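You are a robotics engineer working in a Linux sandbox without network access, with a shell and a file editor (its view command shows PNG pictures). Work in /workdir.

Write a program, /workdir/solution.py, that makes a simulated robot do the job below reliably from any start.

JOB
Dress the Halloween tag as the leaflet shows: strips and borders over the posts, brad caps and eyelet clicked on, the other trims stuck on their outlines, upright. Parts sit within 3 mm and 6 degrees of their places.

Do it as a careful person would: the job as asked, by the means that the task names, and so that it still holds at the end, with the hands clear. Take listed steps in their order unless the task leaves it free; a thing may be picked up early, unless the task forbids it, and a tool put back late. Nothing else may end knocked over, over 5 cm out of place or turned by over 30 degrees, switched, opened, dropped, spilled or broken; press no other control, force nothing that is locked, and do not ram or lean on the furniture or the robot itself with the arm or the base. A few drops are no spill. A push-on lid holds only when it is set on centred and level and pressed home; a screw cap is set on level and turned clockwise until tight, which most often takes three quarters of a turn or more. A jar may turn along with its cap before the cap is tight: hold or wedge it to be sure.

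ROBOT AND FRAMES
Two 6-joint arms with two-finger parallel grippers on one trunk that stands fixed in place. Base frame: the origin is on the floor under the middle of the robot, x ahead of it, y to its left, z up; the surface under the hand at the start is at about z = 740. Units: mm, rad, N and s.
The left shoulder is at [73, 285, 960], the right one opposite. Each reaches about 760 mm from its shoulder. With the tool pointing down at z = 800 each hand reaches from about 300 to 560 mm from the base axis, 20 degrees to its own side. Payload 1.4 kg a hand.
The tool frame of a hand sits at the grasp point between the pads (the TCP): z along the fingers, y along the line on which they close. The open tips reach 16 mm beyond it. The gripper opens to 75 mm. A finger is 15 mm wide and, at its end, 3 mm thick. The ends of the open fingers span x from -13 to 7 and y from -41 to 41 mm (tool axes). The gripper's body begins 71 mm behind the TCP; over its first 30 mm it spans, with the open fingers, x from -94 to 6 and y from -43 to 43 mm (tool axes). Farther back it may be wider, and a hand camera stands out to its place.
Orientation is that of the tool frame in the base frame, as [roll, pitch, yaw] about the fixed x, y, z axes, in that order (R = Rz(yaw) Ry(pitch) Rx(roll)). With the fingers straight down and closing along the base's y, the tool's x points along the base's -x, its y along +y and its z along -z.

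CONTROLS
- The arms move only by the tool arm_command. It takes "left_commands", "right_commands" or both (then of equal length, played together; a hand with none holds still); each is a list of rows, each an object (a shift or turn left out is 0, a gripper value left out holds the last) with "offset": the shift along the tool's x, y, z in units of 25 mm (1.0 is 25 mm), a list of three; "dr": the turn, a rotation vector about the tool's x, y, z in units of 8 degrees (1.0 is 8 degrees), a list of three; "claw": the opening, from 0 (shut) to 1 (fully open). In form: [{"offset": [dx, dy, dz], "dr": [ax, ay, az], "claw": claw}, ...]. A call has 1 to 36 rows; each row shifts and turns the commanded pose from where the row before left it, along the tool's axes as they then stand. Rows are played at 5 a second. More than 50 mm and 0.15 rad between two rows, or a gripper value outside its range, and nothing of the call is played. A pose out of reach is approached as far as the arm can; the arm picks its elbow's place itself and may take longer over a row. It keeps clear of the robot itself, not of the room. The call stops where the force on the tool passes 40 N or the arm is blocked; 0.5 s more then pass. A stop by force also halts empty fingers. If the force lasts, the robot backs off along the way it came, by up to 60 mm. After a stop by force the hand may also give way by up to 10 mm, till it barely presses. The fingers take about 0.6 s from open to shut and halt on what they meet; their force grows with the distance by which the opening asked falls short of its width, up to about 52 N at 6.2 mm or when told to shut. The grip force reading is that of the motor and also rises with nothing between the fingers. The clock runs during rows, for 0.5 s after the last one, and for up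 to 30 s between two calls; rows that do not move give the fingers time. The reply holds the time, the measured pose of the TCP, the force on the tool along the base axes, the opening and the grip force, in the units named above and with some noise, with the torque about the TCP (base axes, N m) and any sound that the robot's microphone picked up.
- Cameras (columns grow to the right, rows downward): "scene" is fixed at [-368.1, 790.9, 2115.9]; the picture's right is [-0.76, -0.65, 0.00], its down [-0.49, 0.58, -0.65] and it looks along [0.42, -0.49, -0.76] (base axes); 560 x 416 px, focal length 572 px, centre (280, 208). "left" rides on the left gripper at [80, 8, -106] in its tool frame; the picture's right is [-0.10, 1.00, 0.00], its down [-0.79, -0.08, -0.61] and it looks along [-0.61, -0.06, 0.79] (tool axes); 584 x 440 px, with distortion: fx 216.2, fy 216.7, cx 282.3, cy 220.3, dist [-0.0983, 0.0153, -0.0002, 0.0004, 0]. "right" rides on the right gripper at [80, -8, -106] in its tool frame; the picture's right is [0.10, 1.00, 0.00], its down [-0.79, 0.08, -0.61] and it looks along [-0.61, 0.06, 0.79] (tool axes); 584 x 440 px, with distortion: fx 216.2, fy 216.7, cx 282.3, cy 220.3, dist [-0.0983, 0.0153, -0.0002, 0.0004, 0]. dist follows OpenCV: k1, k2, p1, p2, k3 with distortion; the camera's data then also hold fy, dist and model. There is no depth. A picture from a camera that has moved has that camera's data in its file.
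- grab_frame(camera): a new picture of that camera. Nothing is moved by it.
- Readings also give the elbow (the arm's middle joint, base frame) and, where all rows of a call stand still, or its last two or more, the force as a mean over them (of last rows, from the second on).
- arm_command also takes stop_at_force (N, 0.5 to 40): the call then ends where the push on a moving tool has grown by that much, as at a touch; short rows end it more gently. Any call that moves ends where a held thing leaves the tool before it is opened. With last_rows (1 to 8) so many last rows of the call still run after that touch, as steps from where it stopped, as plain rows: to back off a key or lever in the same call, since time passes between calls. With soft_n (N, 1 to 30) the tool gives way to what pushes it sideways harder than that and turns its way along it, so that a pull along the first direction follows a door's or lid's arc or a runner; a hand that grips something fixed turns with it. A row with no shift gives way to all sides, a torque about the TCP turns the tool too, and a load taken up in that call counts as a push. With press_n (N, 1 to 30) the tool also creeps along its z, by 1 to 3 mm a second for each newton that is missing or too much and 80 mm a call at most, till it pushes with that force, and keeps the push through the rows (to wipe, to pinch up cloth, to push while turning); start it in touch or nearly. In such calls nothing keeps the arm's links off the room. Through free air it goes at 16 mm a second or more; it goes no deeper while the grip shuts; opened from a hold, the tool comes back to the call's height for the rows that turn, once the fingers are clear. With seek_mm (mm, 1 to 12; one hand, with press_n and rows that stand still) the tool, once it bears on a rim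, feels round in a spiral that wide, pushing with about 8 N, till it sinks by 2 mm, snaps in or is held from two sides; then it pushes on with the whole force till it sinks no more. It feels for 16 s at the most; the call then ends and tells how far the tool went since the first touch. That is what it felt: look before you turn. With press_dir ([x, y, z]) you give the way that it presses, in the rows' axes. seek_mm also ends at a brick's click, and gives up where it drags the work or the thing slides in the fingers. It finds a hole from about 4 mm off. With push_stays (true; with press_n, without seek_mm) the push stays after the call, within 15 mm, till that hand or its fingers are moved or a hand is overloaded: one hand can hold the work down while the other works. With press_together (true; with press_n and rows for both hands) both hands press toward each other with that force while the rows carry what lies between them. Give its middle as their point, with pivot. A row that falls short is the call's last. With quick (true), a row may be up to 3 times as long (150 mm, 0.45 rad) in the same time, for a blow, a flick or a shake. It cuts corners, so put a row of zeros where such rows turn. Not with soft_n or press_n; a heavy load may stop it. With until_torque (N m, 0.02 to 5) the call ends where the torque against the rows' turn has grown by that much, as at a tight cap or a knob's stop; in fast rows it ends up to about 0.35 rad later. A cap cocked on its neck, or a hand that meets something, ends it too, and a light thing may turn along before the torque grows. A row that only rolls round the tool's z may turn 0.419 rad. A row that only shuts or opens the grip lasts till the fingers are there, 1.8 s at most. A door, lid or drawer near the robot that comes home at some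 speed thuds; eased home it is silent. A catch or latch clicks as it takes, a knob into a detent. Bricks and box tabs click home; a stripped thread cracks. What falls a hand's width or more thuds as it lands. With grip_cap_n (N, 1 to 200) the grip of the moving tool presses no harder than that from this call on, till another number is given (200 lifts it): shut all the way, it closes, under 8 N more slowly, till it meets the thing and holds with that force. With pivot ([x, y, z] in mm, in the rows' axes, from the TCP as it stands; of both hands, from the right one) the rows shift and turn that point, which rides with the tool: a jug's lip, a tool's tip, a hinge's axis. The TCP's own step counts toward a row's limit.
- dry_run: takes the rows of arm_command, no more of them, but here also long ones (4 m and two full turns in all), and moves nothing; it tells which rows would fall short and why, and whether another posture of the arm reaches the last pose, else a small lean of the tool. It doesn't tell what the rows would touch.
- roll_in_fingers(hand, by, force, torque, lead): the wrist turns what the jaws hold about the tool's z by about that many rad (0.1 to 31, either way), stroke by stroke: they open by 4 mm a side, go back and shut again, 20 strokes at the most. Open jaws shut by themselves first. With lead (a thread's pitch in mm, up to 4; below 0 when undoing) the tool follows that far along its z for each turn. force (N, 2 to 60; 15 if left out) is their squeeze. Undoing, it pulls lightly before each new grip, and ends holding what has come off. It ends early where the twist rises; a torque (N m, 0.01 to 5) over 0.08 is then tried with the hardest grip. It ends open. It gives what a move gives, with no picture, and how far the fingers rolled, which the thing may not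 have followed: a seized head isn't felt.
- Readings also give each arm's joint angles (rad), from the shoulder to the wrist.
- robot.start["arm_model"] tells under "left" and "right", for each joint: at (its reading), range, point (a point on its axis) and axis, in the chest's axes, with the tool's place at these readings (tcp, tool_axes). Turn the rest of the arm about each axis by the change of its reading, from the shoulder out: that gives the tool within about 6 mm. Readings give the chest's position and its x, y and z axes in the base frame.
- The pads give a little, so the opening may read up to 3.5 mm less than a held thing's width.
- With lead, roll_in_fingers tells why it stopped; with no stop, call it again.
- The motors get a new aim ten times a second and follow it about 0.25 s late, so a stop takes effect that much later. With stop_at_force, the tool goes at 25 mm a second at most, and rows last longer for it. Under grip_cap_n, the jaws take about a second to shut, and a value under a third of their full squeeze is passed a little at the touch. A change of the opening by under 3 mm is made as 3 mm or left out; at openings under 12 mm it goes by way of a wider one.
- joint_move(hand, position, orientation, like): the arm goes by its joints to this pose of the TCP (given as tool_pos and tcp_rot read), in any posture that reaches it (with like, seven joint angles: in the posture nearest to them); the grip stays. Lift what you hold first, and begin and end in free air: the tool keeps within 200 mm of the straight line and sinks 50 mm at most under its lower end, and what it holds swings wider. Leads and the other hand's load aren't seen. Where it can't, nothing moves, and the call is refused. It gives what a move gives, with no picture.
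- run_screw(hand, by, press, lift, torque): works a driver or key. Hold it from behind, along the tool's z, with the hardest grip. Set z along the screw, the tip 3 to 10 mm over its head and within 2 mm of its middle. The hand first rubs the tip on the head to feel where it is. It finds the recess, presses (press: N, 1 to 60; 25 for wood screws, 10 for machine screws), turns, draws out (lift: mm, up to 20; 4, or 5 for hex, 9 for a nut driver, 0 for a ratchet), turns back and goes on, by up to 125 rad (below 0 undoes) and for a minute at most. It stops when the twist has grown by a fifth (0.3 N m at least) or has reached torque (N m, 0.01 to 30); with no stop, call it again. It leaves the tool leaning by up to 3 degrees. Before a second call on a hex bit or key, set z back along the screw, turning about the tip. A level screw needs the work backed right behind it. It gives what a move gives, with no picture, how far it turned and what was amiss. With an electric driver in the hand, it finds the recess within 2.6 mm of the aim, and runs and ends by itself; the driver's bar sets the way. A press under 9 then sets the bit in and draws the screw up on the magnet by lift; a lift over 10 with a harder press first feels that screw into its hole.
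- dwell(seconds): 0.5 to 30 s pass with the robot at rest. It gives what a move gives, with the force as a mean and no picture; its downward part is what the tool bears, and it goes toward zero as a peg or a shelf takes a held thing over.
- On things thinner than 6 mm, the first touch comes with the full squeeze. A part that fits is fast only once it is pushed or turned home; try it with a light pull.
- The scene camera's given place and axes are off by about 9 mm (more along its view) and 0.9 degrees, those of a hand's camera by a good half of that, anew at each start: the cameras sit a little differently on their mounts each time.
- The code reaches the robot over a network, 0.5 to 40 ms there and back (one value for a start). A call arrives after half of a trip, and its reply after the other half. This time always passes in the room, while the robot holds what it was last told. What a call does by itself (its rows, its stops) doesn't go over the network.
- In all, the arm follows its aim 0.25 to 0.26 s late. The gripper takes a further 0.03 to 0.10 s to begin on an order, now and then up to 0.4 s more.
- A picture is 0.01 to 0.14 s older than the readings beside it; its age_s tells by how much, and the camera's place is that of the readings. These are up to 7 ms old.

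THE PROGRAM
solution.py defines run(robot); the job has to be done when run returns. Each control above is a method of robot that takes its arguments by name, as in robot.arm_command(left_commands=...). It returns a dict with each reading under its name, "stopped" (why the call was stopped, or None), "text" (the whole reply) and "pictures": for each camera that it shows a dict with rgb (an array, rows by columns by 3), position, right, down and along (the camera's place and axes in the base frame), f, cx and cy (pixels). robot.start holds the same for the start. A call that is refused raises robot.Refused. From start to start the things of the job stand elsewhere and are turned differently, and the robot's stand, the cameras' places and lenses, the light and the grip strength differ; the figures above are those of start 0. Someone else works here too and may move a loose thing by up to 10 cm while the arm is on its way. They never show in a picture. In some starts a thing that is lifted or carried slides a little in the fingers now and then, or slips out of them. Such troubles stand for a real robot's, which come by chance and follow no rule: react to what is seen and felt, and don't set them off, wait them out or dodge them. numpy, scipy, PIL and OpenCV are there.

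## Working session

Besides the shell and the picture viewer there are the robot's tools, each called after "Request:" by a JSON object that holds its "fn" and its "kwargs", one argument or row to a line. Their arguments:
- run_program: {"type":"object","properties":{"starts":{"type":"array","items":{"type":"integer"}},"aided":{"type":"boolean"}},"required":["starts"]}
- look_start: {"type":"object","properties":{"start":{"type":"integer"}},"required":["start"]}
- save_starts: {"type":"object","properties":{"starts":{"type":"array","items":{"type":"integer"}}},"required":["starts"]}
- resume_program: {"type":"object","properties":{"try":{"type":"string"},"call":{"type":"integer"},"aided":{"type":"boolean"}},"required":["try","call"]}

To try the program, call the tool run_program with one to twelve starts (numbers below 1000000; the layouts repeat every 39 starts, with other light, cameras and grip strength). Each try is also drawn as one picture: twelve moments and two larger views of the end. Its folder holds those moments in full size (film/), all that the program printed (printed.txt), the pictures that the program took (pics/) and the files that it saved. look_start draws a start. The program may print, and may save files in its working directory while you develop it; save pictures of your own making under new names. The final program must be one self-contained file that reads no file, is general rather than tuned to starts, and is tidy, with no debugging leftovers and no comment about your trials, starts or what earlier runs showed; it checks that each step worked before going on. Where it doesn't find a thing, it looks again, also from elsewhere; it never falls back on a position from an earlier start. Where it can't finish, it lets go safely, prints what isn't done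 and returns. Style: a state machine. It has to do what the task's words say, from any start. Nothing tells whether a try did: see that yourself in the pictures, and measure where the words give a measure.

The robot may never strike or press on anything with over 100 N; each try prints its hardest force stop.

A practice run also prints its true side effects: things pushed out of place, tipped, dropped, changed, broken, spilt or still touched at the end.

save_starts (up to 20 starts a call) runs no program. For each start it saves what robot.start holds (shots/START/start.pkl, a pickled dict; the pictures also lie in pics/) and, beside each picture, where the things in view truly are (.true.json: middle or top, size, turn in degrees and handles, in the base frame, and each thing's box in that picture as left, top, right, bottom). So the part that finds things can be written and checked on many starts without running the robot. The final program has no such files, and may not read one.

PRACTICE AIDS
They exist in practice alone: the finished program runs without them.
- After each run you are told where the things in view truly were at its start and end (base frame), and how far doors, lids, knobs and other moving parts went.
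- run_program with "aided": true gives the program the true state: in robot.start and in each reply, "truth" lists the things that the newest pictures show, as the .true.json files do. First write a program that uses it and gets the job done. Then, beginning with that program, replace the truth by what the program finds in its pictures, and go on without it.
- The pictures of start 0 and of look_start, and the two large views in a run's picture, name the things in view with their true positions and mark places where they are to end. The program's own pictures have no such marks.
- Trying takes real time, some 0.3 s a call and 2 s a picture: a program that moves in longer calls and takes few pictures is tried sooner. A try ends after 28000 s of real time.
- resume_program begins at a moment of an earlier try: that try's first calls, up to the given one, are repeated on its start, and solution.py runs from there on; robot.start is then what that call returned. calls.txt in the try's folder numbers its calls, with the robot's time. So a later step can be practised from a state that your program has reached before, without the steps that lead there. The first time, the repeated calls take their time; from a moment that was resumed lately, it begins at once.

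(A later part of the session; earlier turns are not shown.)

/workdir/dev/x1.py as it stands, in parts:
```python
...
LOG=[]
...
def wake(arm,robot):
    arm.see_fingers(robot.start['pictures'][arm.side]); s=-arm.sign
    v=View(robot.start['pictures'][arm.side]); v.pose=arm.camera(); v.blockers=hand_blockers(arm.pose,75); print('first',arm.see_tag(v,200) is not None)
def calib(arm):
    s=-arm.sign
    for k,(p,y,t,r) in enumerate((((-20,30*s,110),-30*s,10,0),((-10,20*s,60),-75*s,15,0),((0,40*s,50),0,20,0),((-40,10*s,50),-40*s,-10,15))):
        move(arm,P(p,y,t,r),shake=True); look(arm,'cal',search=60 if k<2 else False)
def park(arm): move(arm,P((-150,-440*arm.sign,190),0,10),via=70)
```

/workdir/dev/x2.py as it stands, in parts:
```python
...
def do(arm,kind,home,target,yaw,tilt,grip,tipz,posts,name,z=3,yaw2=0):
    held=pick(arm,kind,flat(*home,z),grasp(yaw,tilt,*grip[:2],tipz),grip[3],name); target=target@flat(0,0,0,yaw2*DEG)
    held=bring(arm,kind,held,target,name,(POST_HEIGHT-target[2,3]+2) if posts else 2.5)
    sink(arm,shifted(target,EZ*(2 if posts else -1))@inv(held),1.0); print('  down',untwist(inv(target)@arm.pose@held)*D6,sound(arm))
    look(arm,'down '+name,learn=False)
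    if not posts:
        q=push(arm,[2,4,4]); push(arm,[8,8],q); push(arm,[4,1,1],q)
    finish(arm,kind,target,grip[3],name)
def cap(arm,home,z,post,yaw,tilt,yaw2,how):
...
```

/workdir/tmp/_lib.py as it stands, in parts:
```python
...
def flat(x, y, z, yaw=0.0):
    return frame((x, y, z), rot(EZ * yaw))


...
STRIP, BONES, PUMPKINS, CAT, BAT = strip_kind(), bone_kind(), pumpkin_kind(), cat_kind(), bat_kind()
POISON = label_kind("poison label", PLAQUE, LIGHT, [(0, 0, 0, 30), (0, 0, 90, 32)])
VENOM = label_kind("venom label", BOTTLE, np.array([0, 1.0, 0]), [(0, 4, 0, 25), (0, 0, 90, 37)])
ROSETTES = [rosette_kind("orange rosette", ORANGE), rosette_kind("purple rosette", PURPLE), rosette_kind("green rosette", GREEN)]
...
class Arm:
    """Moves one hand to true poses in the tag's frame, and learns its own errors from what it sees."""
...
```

```bash
cd /workdir && cat dev/e7.py dev/e8.py tools/lib.py tools/show.py tools/tab.py; ls shots/0 shots/0/pics; cat shots/0/pics/000_scene.true.json | head -c 1500
```

```text
ORIGIN=np.array([390,-15,753]); D6=np.array([1,1,1,57.3,57.3,57.3])
def grasp(yaw,tilt,gx,gy,tipz,roll=0):
    R=tool_turn(yaw*DEG,tilt*DEG,roll*DEG); return frame(np.array([gx,gy,tipz+tipdrop(R)])-R@(0,0,TIP)*(1,1,0),R)
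def pick(arm,kind,pose,G,width,name,force=15):
    print('==',kind.name); z=pose[2,3]
    move(arm,shifted(pose@G,EZ*22),claw=width+14,shake=True,via=50)
    v=look(arm,'over '+name); f=v.fit(kind.shape,pose,spread((4,4,.5),(.5,.5,3)),7); print('  part %.2f'%f.score,untwist(f.pose)*D6); pose=flat(*f.pose[:2,3],z,0 if kind.round else yaw_of(f.pose))
    sink(arm,pose@G,2.5); steer(arm,pose@G,1.2,.6)
    v=look(arm,'at '+name); f=v.fit(kind.shape,pose,spread((2,2,.5),(.5,.5,2)),4)
    before=arm.pose; claw(arm,0,5,grip_cap_n=force)
    held=inv(arm.pose)@f.pose; held[1,3]=inv(G)[1,3]
    move(arm,shifted(arm.pose,EZ*25)); return inhand(arm,kind,held,name,spread((1.5,1.5,.7),2))[0]
def inhand(arm,kind,held,name,cov):
    v=look(arm,'held '+name); f=v.fit(kind.shape,v.pose@inv(arm.mount())@held,cov,5); new=arm.mount()@inv(v.pose)@f.pose
    print('  held %.2f'%f.score,untwist(inv(held)@new)*D6); LOG[-1]['part']=f.pose; return new,f
def bring(arm,kind,held,target,name,above):
    move(arm,shifted(target,EZ*(above+9))@inv(held),shake=True,via=50); held,f=inhand(arm,kind,held,name,spread(.4,.5))
    pts=carry(held,at_height(kind.outline[::max(1,len(kind.outline)//4)],0)); hover=shifted(target,EZ*above)
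    sink(arm,hover@inv(held)); steer(arm,hover@inv(held),.9,1.2,6,pts); look(arm,'hover '+name)
    steer(arm,hover@inv(held),.7,1.2,8,pts); return held
def finish(arm,kind,target,width,name):
    claw(arm,width+7); move(arm,shifted(arm.pose,EZ*35)); v=look(arm,'after '+name); f=v.fit(kind.shape,target,spread((2,2,.5),(1,1,2)),5); print('  final %.2f'%f.score,untwist(inv(target)@f.pose)*D6); truth(arm,name)
def do(arm,kind,home,target,yaw,tilt,grip,tipz,posts,name,z=3,yaw2=0):
    held=pick(arm,kind,flat(*home,z),grasp(yaw,tilt,*grip[:2],tipz),grip[3],name); target=target@flat(0,0,0,yaw2*DEG)
    held=bring(arm,kind,held,target,name,(POST_HEIGHT-target[2,3]+2) if posts else 2.5)
    sink(arm,shifted(target,EZ*(2 if posts else -1))@inv(held),1.0); print('  down',untwist(inv(target)@arm.pose@held)*D6,sound(arm))
    look(arm,'down '+name,learn=False)
    if not posts:
        q=push(arm,[2,4,4]); push(arm,[8,8],q); push(arm,[4,1,1],q)
    finish(arm,kind,target,grip[3],name)
def cap(arm,home,z,post,yaw,tilt,yaw2,how):
    name='cap'; held=pick(arm,CAP,flat(*home,z),grasp(yaw,tilt,0,0,2.5),16,name,30)
    up=held[:3,2]; target=flat(*post,6,(yaw2-yaw)*DEG); held=bring(arm,CAP,held,target,name,7.5)
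    sink(arm,shifted(target,EZ*1)@inv(held),1.0); print('  down',untwist(inv(target)@arm.pose@held)*D6,sound(arm)); look(arm,'down cap',learn=False)
    if how==0:
        q=arm.q.copy()
        for F in (4,8,12,16,20,25,30):
            push(arm,[F,F],q)
        look(arm,'pressed cap',learn=False); push(arm,[15,5,0],q)
    else:
        d=(arm.pose[:3,:3].T@-EZ).tolist()
        arm.note(arm.robot.arm_command(**{arm.side+'_commands':[{}]*3},press_n=25,seek_mm=4,press_dir=d)); print('  seek',untwist(inv(target)@arm.pose@held)*D6,arm.reply['stopped'],sound(arm),arm.reply[arm.side+'_force']); look(arm,'pressed cap',learn=False); arm.aim=arm.q.copy()
    finish(arm,CAP,target,16,name)
def run(robot):
    L,R=Arm(robot,'left'),Arm(robot,'right')
    try:
        wake(L,robot); wake(R,robot); park(L); calib(R)
        do(R,STRIP,(0,-105),flat(-12,-50,0),0,8,STRIP.grips[0],-0.5,True,'strip')
        park(R); calib(L)
        do(L,STRIP,(0,105),flat(-12,50,0),0,8,STRIP.grips[0],-0.5,True,'strip')
        do(L,BONES,(35,230),flat(76,0,3),-90,20,BONES.grips[0],-1,True,'bone')
        do(L,PUMPKINS,(100,230),flat(-100,0,3),-90,0,PUMPKINS.grips[0],-1,True,'pumpkin')
        park(L)
        cap(R,(-106,-207),-5,(-100,-50),0,5,30,0)
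        cap(R,(-103,-149),-5,(-100,50),20,15,40,1)
        cap(R,(-57,-159),-5,(76,-50),20,25,30,1)
        cap(R,(-77,-399),-13,(76,50),0,35,30,0)
        park(R)
        do(L,CAT,(-40,230),flat(33,0,0),-90,8,CAT.grips[0],1.5,False,'cat')
        do(L,BAT,(-124,230),flat(48.7,-10,5),-90,20,BAT.grips[0],2,False,'bat')
        park(L)
        do(R,POISON,(95,-190),flat(-20,20.5,0),90,8,POISON.grips[0],2,False,'poison')
        do(R,VENOM,(95,-270),flat(-20,-20.5,0),90,8,VENOM.grips[0],2,False,'venom')
        do(R,ROSETTES[0],(-7,-181),flat(-59,28,0),90,8,(0,0,0,23),4,False,'rosette',-5)
    finally:
        pickle.dump(LOG,open('log.pkl','wb')); 
        for a in (L,R): a.robot=None; a.reply=None
        pickle.dump((L.__dict__,R.__dict__),open('arms.pkl','wb'))
def lying(p,az):
    R=rot(EZ*az*DEG)@rot(EY*90*DEG); return frame(np.array(p)-R@(0,0,4),R)
def refit(arm,pose,tag,cov=spread((.7,3,3),(10,2,1))):
    v=look(arm,tag); f=v.fit(EYELET.shape,pose,cov,8); print('  eyelet %.2f'%f.score,carry(f.pose,(0,0,4)),f.pose[:3,2]); LOG[-1]['part']=f.pose; return f.pose
def at(p,yaw,tilt,c):
    R=tool_turn(yaw*DEG,tilt*DEG); return frame(np.array(p)-R@c,R)
def run(robot):
    L,R=restore(robot)
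    try:
        pose=lying((-126,-299.5,4),-170)
        move(R,shifted(at((-126,-299.5,4),10,0,(0,0,10)),EZ*25),claw=34,shake=True,via=70); pose=refit(R,pose,'over eyelet')
        c=carry(pose,(0,0,4)); az=math.degrees(math.atan2(pose[1,2],pose[0,2])); G=at((*c[:2],4),az+180,0,(0,0,10))
        sink(R,G,2.5); steer(R,G,1,1); pose=refit(R,pose,'at eyelet'); claw(R,0,5,grip_cap_n=15); held=inv(R.pose)@pose; held[1,3]=0
        move(R,shifted(R.pose,EZ*30)); goal=lying((-130,-300,4),85); goal=at((-130,-300,4.5),-95,0,(0,0,10))
        move(R,shifted(goal,EZ*20),shake=True); sink(R,goal,2); claw(R,34); pose=R.pose@held; move(R,shifted(R.pose,EZ*30)); pose=refit(R,pose,'laid eyelet')
        c=carry(pose,(0,0,4)); az=math.degrees(math.atan2(pose[1,2],pose[0,2])); G=at((*c[:2],4),az,-33,(3.5,0,13))
        move(R,P((-110,-280,70),0,0)); move(R,shifted(G,EZ*25),shake=True,via=70); pose=refit(R,pose,'over eyelet')
        c=carry(pose,(0,0,4)); az=math.degrees(math.atan2(pose[1,2],pose[0,2])); G=at((*c[:2],4),az,-33,(3.5,0,13))
        sink(R,G,2.5); steer(R,G,.8,.8); pose=refit(R,pose,'at eyelet'); claw(R,0,5,grip_cap_n=20); held=inv(R.pose)@pose; held[1,3]=0
        move(R,shifted(R.pose,EZ*40)); held,f=inhand(R,EYELET,held,'eyelet',spread(1.5,4))
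        up=held[:3,2]; print('up in tool',up,'origin',held[:3,3]); c=held[:3,3]
        move(R,at((-20,-150,70),45,10,c)); hover=at((104,0,7),40,49,c)
        move(R,shifted(hover,EZ*18),shake=True); held,f=inhand(R,EYELET,held,'eyelet',spread(.5,2)); c=carry(held,(0,0,-4)); hover=at((104,0,2.5),40,49,c)
        sink(R,hover); steer(R,hover,.8,1); look(R,'hover eyelet'); steer(R,hover,.7,1); print('lean',(R.pose@held)[:3,2])
        sink(R,shifted(hover,EZ*-6.5),1); print('down',(R.pose@held)[:3,3],R.reply['right_force'],R.reply['right_ft_torque']); look(R,'down eyelet',learn=False); truth(R,'eyelet')
        q=R.q.copy()
        for F in (4,8,12,16,20,25):
            push(R,[F,F],q)
            if 'snap' in R.reply['text']: break
        look(R,'pressed eyelet',learn=False); truth(R,'eyelet'); push(R,[F/2,0],q); claw(R,34); move(R,shifted(R.pose,(-15,-12,35))); look(R,'after eyelet'); truth(R,'eyelet')
        move(R,P((90,-10,50),30,10),shake=True); look(R,'after eyelet')
        move(R,P((90,-10,50),90,10),shake=True); look(R,'after eyelet')
    finally:
        pickle.dump(LOG,open('log.pkl','wb'))
import sys,glob,pickle,time
sys.path.insert(0,'/workdir/tools')
src=''.join(open(f).read() for f in sorted(glob.glob('/workdir/src/*.py')))
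open('/workdir/tmp/_lib.py','w').write(src)
exec(compile(src,'/workdir/tmp/_lib.py','exec'))
np.set_printoptions(precision=2,suppress=True,linewidth=200)
def save(f,im): cv2.imwrite(f,np.clip(im,0,255).astype(np.uint8)[...,::-1] if im.ndim==3 else np.clip(im,0,255).astype(np.uint8))
def draw(view,items,s=3,crop=None,reach=1.5):
    im=cv2.resize(np.clip(view.rgb,0,255).astype(np.uint8),None,fx=s,fy=s,interpolation=cv2.INTER_CUBIC); allp=[]
    for shape,pose in items:
        rows=view.probes(shape,pose)
        if not len(rows): continue
        off,_,con,us=view.measure(rows,pose,reach); px=view.project(carry(pose,rows[:,:3])); allp.append(px)
        for p,o,c,u in zip(px,off,con,us):
            col=(0,255,0) if abs(o)<.8 and c>shape.contrast*.7 else (255,0,0) if u else (0,128,255)
            cv2.circle(im,tuple(int(round(v)) for v in ((p+.5)*s-.5)*4),4,col,-1,cv2.LINE_AA,2)
    if crop is not None:
        if len(crop)==2:
            c=np.concatenate(allp).mean(0) if allp else (292,150); x0=int(np.clip(c[0]-crop[0]/2,0,584-crop[0])); y0=int(np.clip(c[1]-crop[1]/2,0,440-crop[1])); crop=(x0,y0,x0+crop[0],y0+crop[1])
        im=im[crop[1]*s:crop[3]*s,crop[0]*s:crop[2]*s].copy()
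    return im
def sheet(f,ims,cols):
    h=max(i.shape[0] for i in ims); w=max(i.shape[1] for i in ims); rows=-(-len(ims)//cols); M=np.zeros((rows*h,cols*w,3),np.uint8)
    for k,i in enumerate(ims): M[k//cols*h:k//cols*h+i.shape[0],k%cols*w:k%cols*w+i.shape[1]]=np.clip(i,0,255)
    save(f,M)
def label(im,t):
    im=np.ascontiguousarray(im); cv2.putText(im,str(t),(3,13),0,.45,(0,0,0),3); cv2.putText(im,str(t),(3,13),0,.45,(0,255,255),1); return im
def given(d):
    U,_,V=np.linalg.svd(np.array([d['right'],d['down'],d['along']]).T); return frame(d['position'],U@V)
def mkview(d):
    v=View(dict(rgb=d['rgb'],f=d['focal'][0],fy=d['focal'][1],cx=d['centre'][0]+.5,cy=d['centre'][1]+.5,dist=d['dist'])); v.pose=d['pose'].copy(); return v
gam=lambda im,g=.6:255*(np.clip(im,0,255)/255.)**g
big=lambda im,s:cv2.resize(np.asarray(im,np.float32),None,fx=s,fy=s,interpolation=cv2.INTER_CUBIC)
def planeview(v,origin,a,b,ra,rb,s,step=10,g=.6,marks=True):
    """columns along a (range ra), rows along b (range rb, increasing upward)"""
    A=np.arange(ra[0],ra[1],1/s); B=np.arange(rb[1],rb[0],-1/s)
    P=np.asarray(origin,float)+A[None,:,None]*np.asarray(a,float)+B[:,None,None]*np.asarray(b,float)
    m=np.ascontiguousarray(gam(v.sample(v.project(P)),g).astype(np.uint8))
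    if marks: gridon(m,ra,rb,s,step)
    return m
def gridon(m,ra,rb,s,step=10):
    for x in range(-(-ra[0]//step)*step,ra[1],step):
        c=int(round((x-ra[0])*s)); cv2.putText(m,str(x),(c-8,10),0,.35,(0,255,255),1)
        for y in range(-(-rb[0]//step)*step,rb[1],step):
            r=int(round((rb[1]-y)*s)); cv2.drawMarker(m,(c,r),(0,255,255),0,3); cv2.putText(m,str(y),(1,r+4),0,.35,(0,255,255),1)
    return m
exec(open('/workdir/tools/lib.py').read())
# show.py run pattern cols [x0 y0 x1 y1 scale]
import re
L=pickle.load(open(glob.glob('/workdir/runs/%s*/log.pkl'%sys.argv[1])[0],'rb')); pat=sys.argv[2]; cols=int(sys.argv[3]); c=[float(a) for a in sys.argv[4:]] or [0,0,584,280,1]
x0,y0,x1,y1=map(int,c[:4]); ims=[label(big(gam(d['rgb'][y0:y1,x0:x1],.7),c[4]).clip(0,255).astype(np.uint8),'%d %s %s'%(k,d['side'][0],d['tag'])) for k,d in enumerate(L) if re.search(pat,'%d %s %s'%(k,d['side'],d['tag']))]
print(len(ims)); sheet('/workdir/tmp/a.png',ims[:24],cols)
import json,sys,pickle
for s in range(39):
    try: d=json.load(open(f'shots/{s}/pics/000_left.true.json'))
    except: continue
    st=pickle.load(open(f'shots/{s}/start.pkl','rb'))
    print(s,st['left_tool_pos'],st['right_tool_pos'],st['chest position'])
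    print('   ',' | '.join(f"{t['name'].split()[0][:4]} {t['centre'][0]:.0f},{t['centre'][1]:.0f},{t['centre'][2]:.0f} y{t['yaw']:.0f}"+(f" t{t['tilt']}" if t['tilt'] else '') for t in d['things']))
shots/0:
pics
start.pkl

shots/0/pics:
000_left.json
000_left.png
000_left.true.json
000_right.json
000_right.png
000_right.true.json
000_scene.json
000_scene.png
000_scene.true.json
{"time_s": 0.0, "things": [{"name": "glitter strip", "centre": [390.0, 90.0, 757.0], "size": [14.0, 204.0, 3.0], "yaw": -90.0, "tilt": 0, "foot_top_z": [756.0, 759.0], "box": [204, 211, 257, 251]}, {"name": "glitter strip", "centre": [390.0, -120.0, 757.0], "size": [14.0, 204.0, 3.0], "yaw": -90.0, "tilt": 0, "foot_top_z": [756.0, 759.0], "box": [290, 198, 304, 209]}, {"name": "pumpkin border", "centre": [490.0, 215.0, 757.0], "size": [120.0, 29.0, 3.0], "yaw": -90.0, "tilt": 0, "foot_top_z": [756.0, 759.0], "box": [158, 225, 192, 253]}, {"name": "bone border", "centre": [425.0, 215.0, 757.0], "size": [120.0, 20.0, 3.0], "yaw": -90.0, "tilt": 0, "foot_top_z": [756.0, 759.0], "box": [174, 236, 208, 265]}, {"name": "cat picture", "centre": [350.0, 215.0, 759.0], "size": [76.0, 54.0, 5.0], "yaw": -90.0, "tilt": 0, "foot_top_z": [756.0, 761.0], "box": [193, 251, 226, 279]}, {"name": "poison label", "centre": [485.0, -205.0, 760.0], "size": [37.0, 30.0, 7.0], "yaw": -90.0, "tilt": 0, "foot_top_z": [756.0, 763.0]}, {"name": "venom label", "centre": [485.0, -285.0, 760.0], "size": [37.0, 25.0, 7.0], "yaw": -90.0, "tilt": 0, "foot_top_z": [756.0, 763.0], "box": [283, 143, 293, 151]}, {"name": "paper rosette", "centre": [383.0, -196.0, 755.0], "size": [23.0, 23.0, 13.0], "yaw": -39.0, "tilt": 0, "foot_top_z": [748.0, 761.0], "box": [292, 175, 298, 182]}, {"name": "paper rosette", "centre": [352.0, -312.0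, 755.0], "size": [23.0, 23.0, 13.0], "yaw": -60.0, "tilt": 0, "foot_top_z": [748.
```

View /workdir/start0/pics/000_scene.png

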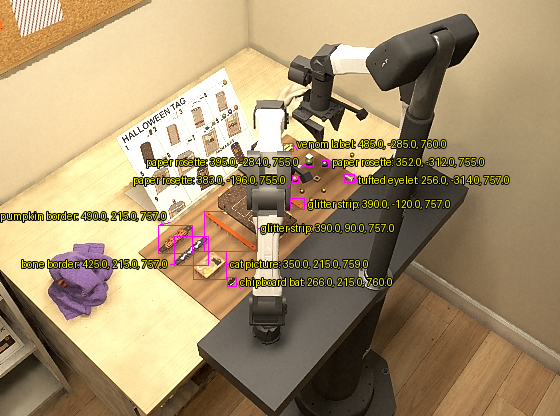

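```bash
cd /workdir && cat > tools/lay.py <<'EOF'
import json,pickle,numpy as np
LAY={}
for s in range(39):
    th={}
    for cam in('scene','left','right'):
        for t in json.load(open(f'/workdir/shots/{s}/pics/000_{cam}.true.json'))['things']: th[(t['name'],tuple(t['centre']))]=t
    LAY[s]=list(th.values())
if __name__=='__main__':
  names=set(t['name'] for s in LAY for t in LAY[s]); print(names)
  for s,T in LAY.items():
    tag=[t for t in T if 'tag' in t['name']]
    o=np.array(tag[0]['centre'])*(1,1,0)+(0,0,753)
    f=lambda t:'%d,%d,%d'%tuple(np.array(t['centre'])-o)+(' t%d'%t['tilt'] if t['tilt']>3 and 'eyelet' not in t['name'] else '')+(' y%d t%d'%(t['yaw'],t['tilt']) if 'eyelet' in t['name'] else '')
    print(s,o[:2].astype(int),'R:',' | '.join(f(t) for t in T if 'rosette' in t['name']),' C:',' | '.join(f(t) for t in T if 'cap' in t['name']),' E:',' | '.join(f(t) for t in T if 'eyelet' in t['name']))
EOF
python3 tools/lay.py
```

```text
{'paper rosette', 'chipboard bat', 'glitter strip', 'pumpkin border', 'poison label', 'cat picture', 'brad cap', 'tufted eyelet', 'bone border', 'venom label'}Traceback (most recent call last):
  File "/workdir/tools/lay.py", line 12, in <module>
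    o=np.array(tag[0]['centre'])*(1,1,0)+(0,0,753)
               ~~~^^^
IndexError: list index out of range
```

View /workdir/shots/0/pics/000_right.png

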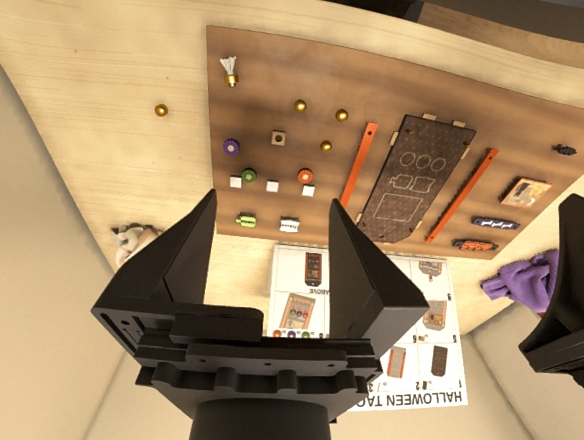

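```bash
cd /workdir && cat > tools/lay.py <<'EOF'
import json,pickle,numpy as np
LAY={}; ORG={}
for s in range(39):
    th={}
    for cam in('scene','left','right'):
        for t in json.load(open(f'/workdir/shots/{s}/pics/000_{cam}.true.json'))['things']: th[(t['name'],tuple(t['centre']))]=t
    LAY[s]=list(th.values())
    c=[t for t in LAY[s] if 'cat' in t['name']][0]['centre']; ORG[s]=np.array([c[0]+40,c[1]-230,753.])
if __name__=='__main__':
  for s,T in LAY.items():
    o=ORG[s]
    f=lambda t:'%d,%d,%d'%tuple(np.array(t['centre'])-o)+(' t%d'%t['tilt'] if t['tilt']>3 and 'eyelet' not in t['name'] else '')+(' y%d t%d'%(t['yaw'],t['tilt']) if 'eyelet' in t['name'] else '')
    print(s,o[:2].astype(int),'R:',' | '.join(f(t) for t in T if 'rosette' in t['name']),' C:',' | '.join(f(t) for t in T if 'cap' in t['name']),' E:',' | '.join(f(t) for t in T if 'eyelet' in t['name']))
EOF
python3 tools/lay.py
```

```text
0 [390 -15] R: -7,-181,2 | -38,-297,2 | 5,-269,2  C: -106,-207,1 | -103,-149,1 | -57,-159,1 | -77,-399,-7  E: -134,-299,4 y-168 t92
1 [490 -15] R: -29,-199,2 | 20,-230,10 | -21,-278,2  C: -92,-287,1 | -87,-232,1 | -138,-128,1 | -203,-299,-7  E: -151,-28,4 y-45 t92
2 [490  85] R: -38,-183,2 | 26,-283,10 | -26,-251,2  C: -208,70,-7 | -101,-143,1 | -199,-18,-7 t180 | 155,-371,-7  E: -30,-367,-4 y-87 t92
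3 [540 135] R: -20,-200,2 | 39,-231,4 t21 | -23,-279,2  C: -39,-394,-7 | -168,-221,1 | -120,-427,-7 | -195,-307,-7  E: -170,-103,4 y-3 t92
4 [540 -15] R: -18,-186,2 | 20,-230,10 | 20,-290,10  C: -91,-180,1 | -90,-232,1 | -174,-307,1 | -105,-355,-7 t180  E: -131,-396,-4 y147 t92
5 [490  85] R: 20,-170,10 | 20,-230,10 | -28,-296,2  C: -97,-363,-7 | -129,84,1 | -167,-149,1 | -201,-197,-7  E: -112,-170,4 y-112 t92
6 [440  35] R: -24,-181,2 | 20,-230,10 | 20,-290,10  C: -60,-446,-7 | 66,-385,-7 | -101,-373,-7 | -208,-191,-7  E: -148,-397,-4 y169 t92
7 [490 -15] R: 29,-144,2 | -38,-269,2 | 36,-246,4 t22  C: 132,-278,1 | -45,-163,1 | 70,-353,-7 t180 | 138,-352,-7  E: -155,-55,4 y52 t92
8 [490  35] R: 38,-151,2 | 20,-230,10 | -30,-286,2  C: -22,-393,-7 | -177,-140,1 | -204,-234,-7 | 20,-357,-7  E: -107,-280,4 y-180 t92
9 [540 -15] R: -27,-130,2 | -37,-259,2 | 20,-290,10  C: -112,-140,1 | -210,111,-7 | -203,-194,-7 | -175,-376,-7  E: -164,-3,4 y-90 t92
10 [440 -65] R: 4,-188,4 t20 | 36,-271,4 t19 | -40,-270,2  C: 97,-371,-7 | -205,-214,-7 t180 | -96,-255,1 | -191,48,-7  E: -89,-186,4 y-13 t92
11 [440 -15] R: -33,-172,2 | 20,-230,10 | 20,-290,10  C: -159,64,1 | -162,125,1 | -167,-106,1 | -126,-257,1  E: -211,-65,-4 y156 t92
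12 [540  85] R: 39,-191,2 | -36,-246,2 | -15,-285,2  C: -204,-123,-7 | 219,-238,-7 | -212,-268,-7 | -26,-327,1  E: -209,-208,-4 y154 t92
13 [490  85] R: 2,-228,5 t33 | -37,-261,2 | 20,-290,10  C: -171,14,1 | -68,-400,-7 | -163,-370,-7 | -167,-182,1  E: -203,-271,-4 y-138 t92
14 [490  35] R: 2,-146,2 | -4,-300,2 | -26,-237,2  C: -210,-44,-7 | 94,-351,-7 t180 | 58,-233,1 | -120,-371,-7  E: -140,107,4 y120 t92
15 [390  35] R: -16,-213,2 | 25,-270,4 t20 | -27,-271,2  C: -94,-225,1 | 23,-325,1 | -162,27,1 | -150,-138,1  E: -192,-141,-4 y-168 t92
16 [540 -65] R: 20,-170,10 | 20,-230,10 | 1,-281,4 t21  C: -200,73,-7 t180 | -204,-74,-7 | -42,-194,1 | 124,-137,1  E: -106,-138,4 y106 t92
17 [390  85] R: -1,-193,2 | -33,-270,2 | 20,-290,10  C: 54,-401,-7 | -131,-267,1 | -212,-171,-7 | -108,-391,-7  E: -92,-189,4 y-166 t92
18 [390  85] R: -36,-187,2 | 20,-230,10 | 40,-299,4 t20  C: -26,-371,-7 | -147,-81,1 | -173,-140,1 | -141,-5,1  E: -126,-391,-4 y-108 t92
19 [390 -15] R: -7,-148,2 | 2,-236,5 t34 | 20,-290,10  C: -173,66,1 | -173,-175,1 | -72,-313,1 | -136,-101,1  E: 138,-281,4 y162 t92
20 [540 135] R: -23,-213,2 | -37,-293,2 | 19,-247,5 t35  C: -164,109,1 | -102,-315,1 | -168,-216,1 | -81,-241,1  E: -183,-124,2 y155 t120
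21 [440 -65] R: -17,-186,2 | 31,-256,2 | -33,-300,2  C: -101,-414,-7 | -170,-390,-7 | -140,-149,1 | 119,-384,-7  E: 140,-280,4 y8 t98
22 [440 -15] R: 19,-133,2 | 20,-230,10 | 20,-290,10  C: -81,-360,-7 | -57,-188,1 | -189,-252,-4 t35 | -144,4,1  E: 98,-364,-4 y-87 t92
23 [440  35] R: -40,-140,2 | -1,-231,2 | -12,-280,2  C: -210,-46,-7 | -208,98,-7 | 239,-249,-7 | 97,-329,1  E: -5,-366,-4 y134 t92
24 [490  35] R: -2,-140,2 | 20,-230,10 | -29,-275,2  C: 142,-137,1 | -207,85,-7 | 193,-271,-7 | -184,-375,-7  E: -211,25,-4 y107 t92
25 [540 -15] R: -26,-196,2 | 20,-230,10 | -20,-290,2  C: -138,-127,1 | -204,-56,-7 | 126,-107,1 | 133,-289,1  E: -103,-262,4 y58 t92
26 [440 -15] R: -17,-127,2 | 20,-230,10 | 20,-290,10  C: -92,-326,1 | -49,-263,1 | -169,-289,1 | -150,-102,1  E: -99,-387,-4 y148 t92
27 [440 -15] R: 12,-193,2 | 36,-249,4 t19 | -36,-276,2  C: -209,173,-7 | -79,-274,1 | 62,-306,1 | -206,38,-7  E: 169,-260,-4 y2 t92
28 [440 -15] R: -29,-142,2 | 20,-230,10 | -31,-299,2  C: -178,66,1 | 46,-325,1 | -144,-107,1 | -166,-388,-7  E: 103,-359,-4 y-132 t92
29 [490 -15] R: -37,-168,2 | -21,-239,2 | 2,-286,5 t33  C: -33,-325,1 | -67,-281,1 | -209,108,-7 | -154,-86,1  E: -136,90,4 y-2 t92
30 [490  35] R: -28,-164,2 | -39,-237,2 | -3,-287,2  C: -80,-209,1 | 59,-282,1 | -154,70,1 | -189,-258,-7  E: -188,-324,1 y149 t113
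31 [490  35] R: -32,-125,2 | -13,-238,2 | 20,-290,10  C: -155,26,1 | 50,-355,-7 t180 | 46,-374,-7 | -105,-327,1  E: -211,-142,-4 y-101 t92
32 [390 -15] R: -7,-147,2 | -30,-264,2 | 20,-290,10  C: 220,-298,-7 | 172,-273,-7 | 9,-418,-7 | -120,-232,1  E: -72,-375,-4 y131 t92
33 [390 -15] R: 16,-126,2 | 4,-253,2 | 20,-290,10  C: 126,-114,1 | 102,-378,-7 | -152,-70,1 | -108,-362,-7  E: -169,-352,-4 y-180 t92
34 [440  35] R: 17,-123,5 t30 | -32,-277,2 | -18,-231,2  C: -124,92,1 | -129,-402,-7 | -108,-164,1 | 90,-349,-7  E: 165,-287,-4 y6 t92
35 [490  35] R: 3,-149,2 | -27,-250,2 | 23,-263,2  C: -199,-178,-7 t180 | 31,-326,1 | -74,-141,1 | -149,44,1  E: -211,-105,-4 y110 t92
36 [440 135] R: 8,-133,2 | 20,-230,10 | -33,-253,2  C: -181,-354,-7 t180 | -103,-262,1 | -207,50,-7 | -98,-213,1  E: 58,-144,4 y-45 t92
37 [490 -15] R: -39,-197,2 | 39,-236,5 t31 | 20,-290,10  C: -208,-11,-7 | -74,-411,-7 | -210,-63,-7 | 211,-311,-7  E: -52,-155,4 y130 t92
38 [440  85] R: -36,-184,2 | 20,-230,10 | -10,-285,2  C: -194,-142,-7 | -150,-170,1 | 140,-296,1 | -153,-254,1  E: -163,21,4 y-33 t92
```

```bash
cd /workdir && for r in runs/009* runs/014* runs/015* runs/016* runs/017* runs/018* runs/019* runs/020*; do echo $r; ls -la --time-style=full-iso $r | awk '{print $5,$7,$9}' | tr '\n' ';'; echo; tail -n 1 $r/calls.txt | cut -c1-200; ls $r/pics | wc -l; done; ls -la --time-style=full-iso dev tools | awk '{print $7,$9}' | sort | tail -20
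```

```text
runs/009_start0
  ;4096 05:06:32.110111419 .;4096 10:32:17.782825798 ..;2317 00:00:00.000000000 calls.txt;4096 05:06:32.098111419 film;1415742 00:00:00.000000000 film.png;37127611 05:06:16.202110838 log.pkl;4096 05:06:16.131697056 pics;3281 05:06:16.158110836 printed.txt;26360 05:03:05.469001821 solution.py;
107 136.4 s grab_frame
106
runs/014_start0
  ;4096 05:42:36.510190526 .;4096 10:32:17.782825798 ..;1926 00:00:00.000000000 calls.txt;4096 05:42:36.474190525 film;1390620 00:00:00.000000000 film.png;19398316 05:42:08.466189501 log.pkl;4096 05:42:08.426585880 pics;5706 05:42:08.470189501 printed.txt;42116 05:38:30.989672840 solution.py;
88 134.2 s grab_frame
60
runs/015_start0
  ;4096 06:32:42.478300392 .;4096 10:32:17.782825798 ..;13489 06:32:01.939807782 arms.pkl;9291 00:00:00.000000000 calls.txt;4096 06:32:42.434300390 film;1452970 00:00:00.000000000 film.png;79926938 06:32:01.930298910 log.pkl;12288 06:32:01.871142086 pics;8088 06:32:01.882298908 printed.txt;43832 05:45:26.526448292 solution.py;
399 559.9 s grab_frame
238
runs/016_start0
  ;4096 08:21:17.318538504 .;4096 10:32:17.782825798 ..;13523 08:20:47.464071311 arms.pkl;11550 00:00:00.000000000 calls.txt;4096 08:21:17.302538503 film;1442552 00:00:00.000000000 film.png;14742674 08:20:47.458537413 log.pkl;4096 08:20:06.657001303 pics;1619 08:20:06.694535923 printed.txt;62804 06:34:52.934391870 solution.py;
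494 697.6 s arm_command
44
runs/017_start0
  ;4096 09:18:03.810663008 .;4096 10:32:17.782825798 ..;10932 00:00:00.000000000 calls.txt;4096 09:18:03.794663008 film;1083870 00:00:00.000000000 film.png;6983709 09:17:35.170661962 log.pkl;4096 09:17:35.161987276 pics;1503 09:17:35.166661962 printed.txt;62602 08:22:37.603591996 solution.py;
468 644.9 s grab_frame
32
runs/018_start0
  ;4096 10:07:55.630772357 .;4096 10:32:17.782825798 ..;10242 00:00:00.000000000 calls.txt;4096 10:07:55.618772357 film;1005387 00:00:00.000000000 film.png;4655380 10:07:22.044742054 log.pkl;4096 10:07:22.032062215 pics;2688 10:07:22.038771129 printed.txt;62485 09:19:33.846128262 solution.py;
439 619.3 s grab_frame
20
runs/019_start0
  ;4096 10:31:41.170824459 .;4096 10:32:17.782825798 ..;9600 00:00:00.000000000 calls.txt;4096 10:31:41.146824459 film;882559 00:00:00.000000000 film.png;2328215 10:31:16.098971678 log.pkl;4096 10:31:16.012542073 pics;999 10:31:16.098971678 printed.txt;64367 10:10:14.420759230 solution.py;
412 585.6 s grab_frame
8
runs/020_start0
  ;4096 12:03:12.399025159 .;4096 10:32:17.782825798 ..;10475 00:00:00.000000000 calls.txt;4096 12:03:12.387025159 film;1095804 00:00:00.000000000 film.png;10088303 12:02:33.039023721 log.pkl;4096 12:02:32.988070490 pics;2060 11:50:28.238997230 printed.txt;64398 10:32:17.798825798 solution.py;
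449 642.9 s grab_frame
34
05:02:36.468313469 e5.py
05:07:39.943724631 lib.py
05:10:15.767464143 fing.py
05:11:49.929213591 t3.py
05:19:44.165471064 t4.py
05:20:25.758141888 t2.py
05:34:27.842172666 e6.py
05:36:59.597727897 t5.py
05:42:50.083734297 show.py
05:43:31.759670603 t6.py
05:44:55.894653448 x1.py
05:44:55.899638697 e7.py
06:33:46.778822183 t7.py
06:34:27.067542582 state.py
09:18:58.062664991 x2.py
10:08:23.408527746 t8.py
10:31:57.669373280 .
10:31:57.669373280 e8.py
12:04:30.507028014 .
12:04:38.867028320 lay.py
```

```bash
cd /workdir && python3 - <<'EOF'
import glob,os,json,time
for r in ('015','016','017','018','019','020'):
    fs=sorted(glob.glob(f'runs/{r}*/pics/*.png'),key=os.path.getmtime)
    t0=os.path.getmtime(glob.glob(f'runs/{r}*/solution.py')[0])
    print(r,len(fs))
    out=[]
    for f in fs[::max(1,len(fs)//30)]:
        try: j=json.load(open(f[:-4]+'.json')); ts=j.get('time_s',j.get('t'))
        except Exception as e: ts=None
        out.append('%s %.0f/%s'%(os.path.basename(f)[:-4],os.path.getmtime(f)-t0,ts))
    print('  ',' | '.join(out))
EOF
cat runs/015_start0/pics/100_*.json | head -c 600; head -5 runs/015_start0/calls.txt; nproc; uptime
```

```text
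015 119
   213_right -1798263927/None | 263_right -1798263927/None | 004_right -1798263927/None | 188_right -1798263927/None | 191_right -1798263927/None | 048_left -1798263927/None | 291_right -1798263927/None | 382_right -1798263927/None | 000_left -1798263927/None | 278_right -1798263927/None | 038_right -1798263927/None | 146_left -1798263927/None | 150_left -1798263927/None | 011_right -1798263927/None | 050_left -1798263927/None | 384_right -1798263927/None | 155_right -1798263927/None | 174_right -1798263927/None | 327_left -1798263927/None | 195_right -1798263927/None | 000_right -1798263927/None | 245_right -1798263927/None | 053_left -1798263927/None | 298_left -1798263927/None | 141_left -1798263927/None | 248_right -1798263927/None | 183_right -1798263927/None | 009_right -1798263927/None | 347_left -1798263927/None | 410_right -1798263927/None | 057_left -1798263927/None | 126_left -1798263927/None | 220_right -1798263927/None | 132_left -1798263927/None | 089_left -1798263927/None | 124_left -1798263927/None | 159_right -1798263927/None | 198_right -1798263927/None | 187_right -1798263927/None | 017_right -1798263927/None
016 22
   459_right -1798266893/None | 446_right -1798266893/None | 536_left -1798266893/None | 442_right -1798266893/None | 462_right -1798266893/None | 518_right -1798266893/None | 534_left -1798266893/None | 540_left -1798266893/None | 505_right -1798266893/None | 480_right -1798266893/None | 520_right -1798266893/None | 515_right -1798266893/None | 532_left -1798266893/None | 530_left -1798266893/None | 522_right -1798266893/None | 525_left -1798266893/None | 484_right -1798266893/None | 460_right -1798266893/None | 467_right -1798266893/None | 500_right -1798266893/None | 528_left -1798266893/None | 538_left -1798266893/None
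017 16
   514_right -1798273358/None | 462_right -1798273358/None | 472_right -1798273358/None | 443_right -1798273358/None | 506_right -1798273358/None | 480_right -1798273358/None | 494_right -1798273358/None | 458_right -1798273358/None | 486_right -1798273358/None | 460_right -1798273358/None | 476_right -1798273358/None | 470_right -1798273358/None | 500_right -1798273358/None | 502_right -1798273358/None | 447_right -1798273358/None | 488_right -1798273358/None
018 10
   443_right -1798276774/None | 483_right -1798276774/None | 479_right -1798276774/None | 452_right -1798276774/None | 454_right -1798276774/None | 464_right -1798276774/None | 484_right -1798276774/None | 467_right -1798276774/None | 481_right -1798276774/None | 447_right -1798276774/None
019 4
   443_right -1798279814/None | 456_right -1798279814/None | 449_right -1798279814/None | 447_right -1798279814/None
020 17
   485_right -1798281138/None | 477_right -1798281138/None | 443_right -1798281138/None | 469_right -1798281138/None | 493_right -1798281138/None | 490_right -1798281138/None | 456_right -1798281138/None | 486_right -1798281138/None | 491_right -1798281138/None | 495_right -1798281138/None | 466_right -1798281138/None | 460_right -1798281138/None | 476_right -1798281138/None | 473_right -1798281138/None | 449_right -1798281138/None | 463_right -1798281138/None | 447_right -1798281138/None
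1 5.0 s arm_command
2 9.5 s arm_command
3 9.5 s grab_frame
4 13.8 s arm_command
5 13.9 s grab_frame
2
 12:05:02 up  7:50,  0 users,  load average: 0.14, 0.04, 0.01cat: 'runs/015_start0/pics/100_*.json': No such file or directory
```

```bash
cd /workdir && cat > solution.py <<'EOF'
import time
def run(robot):
    print('begin',time.strftime('%H:%M:%S'),robot.start['t'])
    def timed(name,f):
        t=time.time(); r=f(); print(name,'%.1f real'%(time.time()-t),r.get('t'),list(r.get('pictures',{})))
    timed('dwell',lambda:robot.dwell(seconds=0.5))
    timed('dwell',lambda:robot.dwell(seconds=1.5))
    timed('move',lambda:robot.arm_command(right_commands=[{'offset':[0,0,-.1]}]*5))
    timed('grab',lambda:robot.grab_frame(camera='right'))
    timed('dry',lambda:robot.dry_run(right_commands=[{'offset':[0,0,-.1]}]*5))
    print('end',time.strftime('%H:%M:%S'))
EOF
```

```text
(no output)
```

Request:
{"fn": "resume_program", "kwargs": {
  "try": "runs/015_start0",
  "call": 399
}}

```text
start 0: the program ran to its end; ended at 565 s after 5 calls; force stops 0; side effects: none; picture: runs/021_start0/film.png
truly, at the start (base frame, mm): glitter strip middle [390.0, 90.0, 757.0], turned -90.0 degrees; glitter strip middle [390.0, -120.0, 757.0], turned -90.0 degrees; pumpkin border middle [490.0, 215.0, 757.0], turned -90.0 degrees; bone border middle [425.0, 215.0, 757.0], turned -90.0 degrees; cat picture middle [350.0, 215.0, 759.0], turned -90.0 degrees; poison label middle [485.0, -205.0, 760.0], turned -90.0 degrees; venom label middle [485.0, -285.0, 760.0], turned -90.0 degrees; paper rosette middle [383.0, -196.0, 755.0], turned -39.0 degrees; paper rosette middle [352.0, -312.0, 755.0], turned -60.0 degrees; paper rosette middle [395.0, -284.0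, 755.0], turned -72.0 degrees; chipboard bat middle [266.0, 215.0, 760.0], turned -90.0 degrees; brad cap middle [284.0, -222.0, 754.0], turned 178.0 degrees; brad cap middle [287.0, -164.0, 754.0], turned 36.0 degrees; brad cap middle [333.0, -174.0, 754.0], turned 35.0 degrees; brad cap middle [313.0, -414.0, 746.0], turned 134.0 degrees; tufted eyelet middle [256.0, -314.0, 757.0], turned -168.0 degrees
truly, at the end (base frame, mm): glitter strip middle [377.0, 34.0, 754.0], turned -90.0 degrees; glitter strip middle [378.0, -65.0, 754.0], turned -90.0 degrees; pumpkin border middle [290.0, -16.0, 757.0], turned -90.0 degrees; bone border middle [472.0, -16.0, 757.0], turned -97.0 degrees; cat picture middle [424.0, -15.0, 755.0], turned -90.0 degrees; poison label middle [372.0, 5.0, 756.0], turned -90.0 degrees; venom label middle [370.0, -37.0, 756.0], turned -90.0 degrees; paper rosette middle [332.0, 13.0, 760.0], turned -44.0 degrees; paper rosette middle [352.0, -312.0, 755.0], turned -60.0 degrees; paper rosette middle [395.0, -284.0, 755.0], turned -72.0 degrees; chipboard bat middle [437.0, -21.0, 761.0], turned -87.0 degrees; brad cap middle [290.0, -66.0, 765.0], turned -152.0 degrees; brad cap middle [290.0, 34.0, 765.0], turned 58.0 degrees; brad cap middle [466.0, -65.0, 766.0], turned 45.0 degrees; tufted eyelet middle [257.0, -316.0, 757.0], turned -85.0 degrees; tag project board middle [375.0, -15.0, 748.0], turned -90.0 degrees
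begin 12:06:18 559.9
dwell 47.3 real 561.0 []
dwell 79.2 real 563.0 []
move 79.4 real 564.5 []
grab 7.1 real None ['right']
dry 8.4 real None []
end 12:09:59
```

Request:
{"fn": "run_program", "kwargs": {
  "starts": [0]
}}

```text
start 0: the program ran to its end; ended at 5 s after 5 calls; force stops 0; side effects: none; picture: runs/022_start0/film.png
truly, at the start (base frame, mm): glitter strip middle [390.0, 90.0, 757.0], turned -90.0 degrees; glitter strip middle [390.0, -120.0, 757.0], turned -90.0 degrees; pumpkin border middle [490.0, 215.0, 757.0], turned -90.0 degrees; bone border middle [425.0, 215.0, 757.0], turned -90.0 degrees; cat picture middle [350.0, 215.0, 759.0], turned -90.0 degrees; poison label middle [485.0, -205.0, 760.0], turned -90.0 degrees; venom label middle [485.0, -285.0, 760.0], turned -90.0 degrees; paper rosette middle [383.0, -196.0, 755.0], turned -39.0 degrees; paper rosette middle [352.0, -312.0, 755.0], turned -60.0 degrees; paper rosette middle [395.0, -284.0, 755.0], turned -72.0 degrees; chipboard bat middle [266.0, 215.0, 760.0], turned -90.0 degrees; brad cap middle [284.0, -222.0, 754.0], turned 178.0 degrees; brad cap middle [287.0, -164.0, 754.0], turned 36.0 degrees; brad cap middle [333.0, -174.0, 754.0], turned 35.0 degrees; brad cap middle [313.0, -414.0, 746.0], turned 134.0 degrees; tufted eyelet middle [256.0, -314.0, 757.0], turned -168.0 degrees
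truly, at the end (base frame, mm): glitter strip middle [390.0, 90.0, 757.0], turned -90.0 degrees; glitter strip middle [390.0, -120.0, 757.0], turned -90.0 degrees; pumpkin border middle [490.0, 215.0, 757.0], turned -90.0 degrees; bone border middle [425.0, 215.0, 757.0], turned -90.0 degrees; cat picture middle [350.0, 215.0, 759.0], turned -90.0 degrees; poison label middle [485.0, -205.0, 760.0], turned -90.0 degrees; venom label middle [485.0, -285.0, 760.0], turned -90.0 degrees; paper rosette middle [383.0, -196.0, 755.0], turned -39.0 degrees; paper rosette middle [352.0, -312.0, 755.0], turned -60.0 degrees; paper rosette middle [395.0, -284.0, 755.0], turned -72.0 degrees; chipboard bat middle [266.0, 215.0, 760.0], turned -90.0 degrees; brad cap middle [284.0, -222.0, 754.0], turned 178.0 degrees; brad cap middle [287.0, -164.0, 754.0], turned 36.0 degrees; brad cap middle [333.0, -174.0, 754.0], turned 35.0 degrees; brad cap middle [313.0, -414.0, 746.0], turned 134.0 degrees; tufted eyelet middle [256.0, -314.0, 757.0], turned -168.0 degrees
begin 12:11:10 0.0
dwell 0.9 real 1.0 []
dwell 1.9 real 3.1 []
move 1.2 real 4.6 []
grab 1.5 real None ['right']
dry 0.2 real None []
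end 12:11:16
```

```bash
cd /workdir && cat > dev/e9.py <<'EOF'
import os,re
class Timed:
    def __init__(s,robot,limit): s.r=robot; s.t0=time.time(); s.limit=limit; s.t=0; s.start=robot.start; s.Refused=robot.Refused; s.rates=[]
    def grab_frame(s,**k): return s.r.grab_frame(**k)
    def arm_command(s,**k):
        if time.time()-s.t0>s.limit: raise TimeoutError
        t=time.time(); r=s.r.arm_command(**k); n=len(next(v for kk,v in k.items() if 'commands' in kk)); s.rates.append((time.time()-t)/max(r['t']-s.t,.1)); s.t=r['t']; return r
    def mark(s,name):
        t=time.time(); r=s.r.dwell(seconds=.5); t=time.time(); r2=s.r.dwell(seconds=.5)
        OUT.append('%s real %.0f sim %.0f rest %.1f | %s'%(name,time.time()-s.t0,s.t,(time.time()-t)/(r2['t']-r['t']),' '.join('%.0f'%x for x in s.rates))); s.rates=[]; s.t=r2['t']
OUT=[]
def run(robot):
    import builtins,io,contextlib
    n=int(re.search(r'start(\d+)',os.getcwd()).group(1))//39 if re.search(r'start(\d+)',os.getcwd()) else 0
    robot=Timed(robot,600); L,R=Arm(robot,'left'),Arm(robot,'right'); M=robot.mark
    jobs=dict(
      sr=lambda:do(R,STRIP,(0,-105),flat(-12,-50,0),0,8,STRIP.grips[0],-0.5,True,'strip'),
      sl=lambda:do(L,STRIP,(0,105),flat(-12,50,0),0,8,STRIP.grips[0],-0.5,True,'strip'),
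      bone=lambda:do(L,BONES,(35,230),flat(76,0,3),-90,20,BONES.grips[0],-1,True,'bone'),
      pump=lambda:do(L,PUMPKINS,(100,230),flat(-100,0,3),-90,0,PUMPKINS.grips[0],-1,True,'pumpkin'),
      c1=lambda:cap(R,(-106,-207),-5,(-100,-50),0,5,30,1),
      c2=lambda:cap(R,(-103,-149),-5,(-100,50),20,15,40,1),
      c3=lambda:cap(R,(-57,-159),-5,(76,-50),20,25,30,1),
      cat=lambda:do(L,CAT,(-40,230),flat(33,0,0),-90,8,CAT.grips[0],1.5,False,'cat'),
      bat=lambda:do(L,BAT,(-124,230),flat(48.7,-10,5),-90,20,BAT.grips[0],2,False,'bat'),
      poison=lambda:do(R,POISON,(95,-190),flat(-20,20.5,0),90,8,POISON.grips[0],2,False,'poison'),
      venom=lambda:do(R,VENOM,(95,-270),flat(-20,-20.5,0),90,8,VENOM.grips[0],2,False,'venom'),
      r1=lambda:do(R,ROSETTES[0],(-7,-181),flat(-59,28,0),90,8,(0,0,0,23),4,False,'rosette',-5),
      r2=lambda:do(R,ROSETTES[1],(-38,-297),flat(-59,0,0),90,8,(0,0,0,23),4,False,'rosette',-5),
      r3=lambda:do(R,ROSETTES[2],(5,-269),flat(-59,-28,0),90,8,(0,0,0,23),4,False,'rosette',-5),
      L=lambda:(park(R),calib(L)),R=lambda:(park(L),calib(R)))
    order=['R sr L sl pump bone R c1 c2','L cat bat','R poison venom','R r1 r2 r3','R c1 c2 c3','L pump bone sl','R venom r1','L bat cat'][n%8].split()
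    buf=io.StringIO()
    try:
      with contextlib.redirect_stdout(buf):
        wake(L,robot); wake(R,robot)
        for j in order: jobs[j](); M(j)
    except Exception as e: OUT.append(repr(e)+' '+' '.join('%.0f'%x for x in robot.rates))
    finally:
        open('all.txt','w').write(buf.getvalue()); pickle.dump(LOG,open('log.pkl','wb')); print(os.getcwd()); print('\n'.join(OUT))
EOF
cat src/*.py dev/x1.py dev/x2.py dev/e9.py > solution.py
```

```text
(no output)
```

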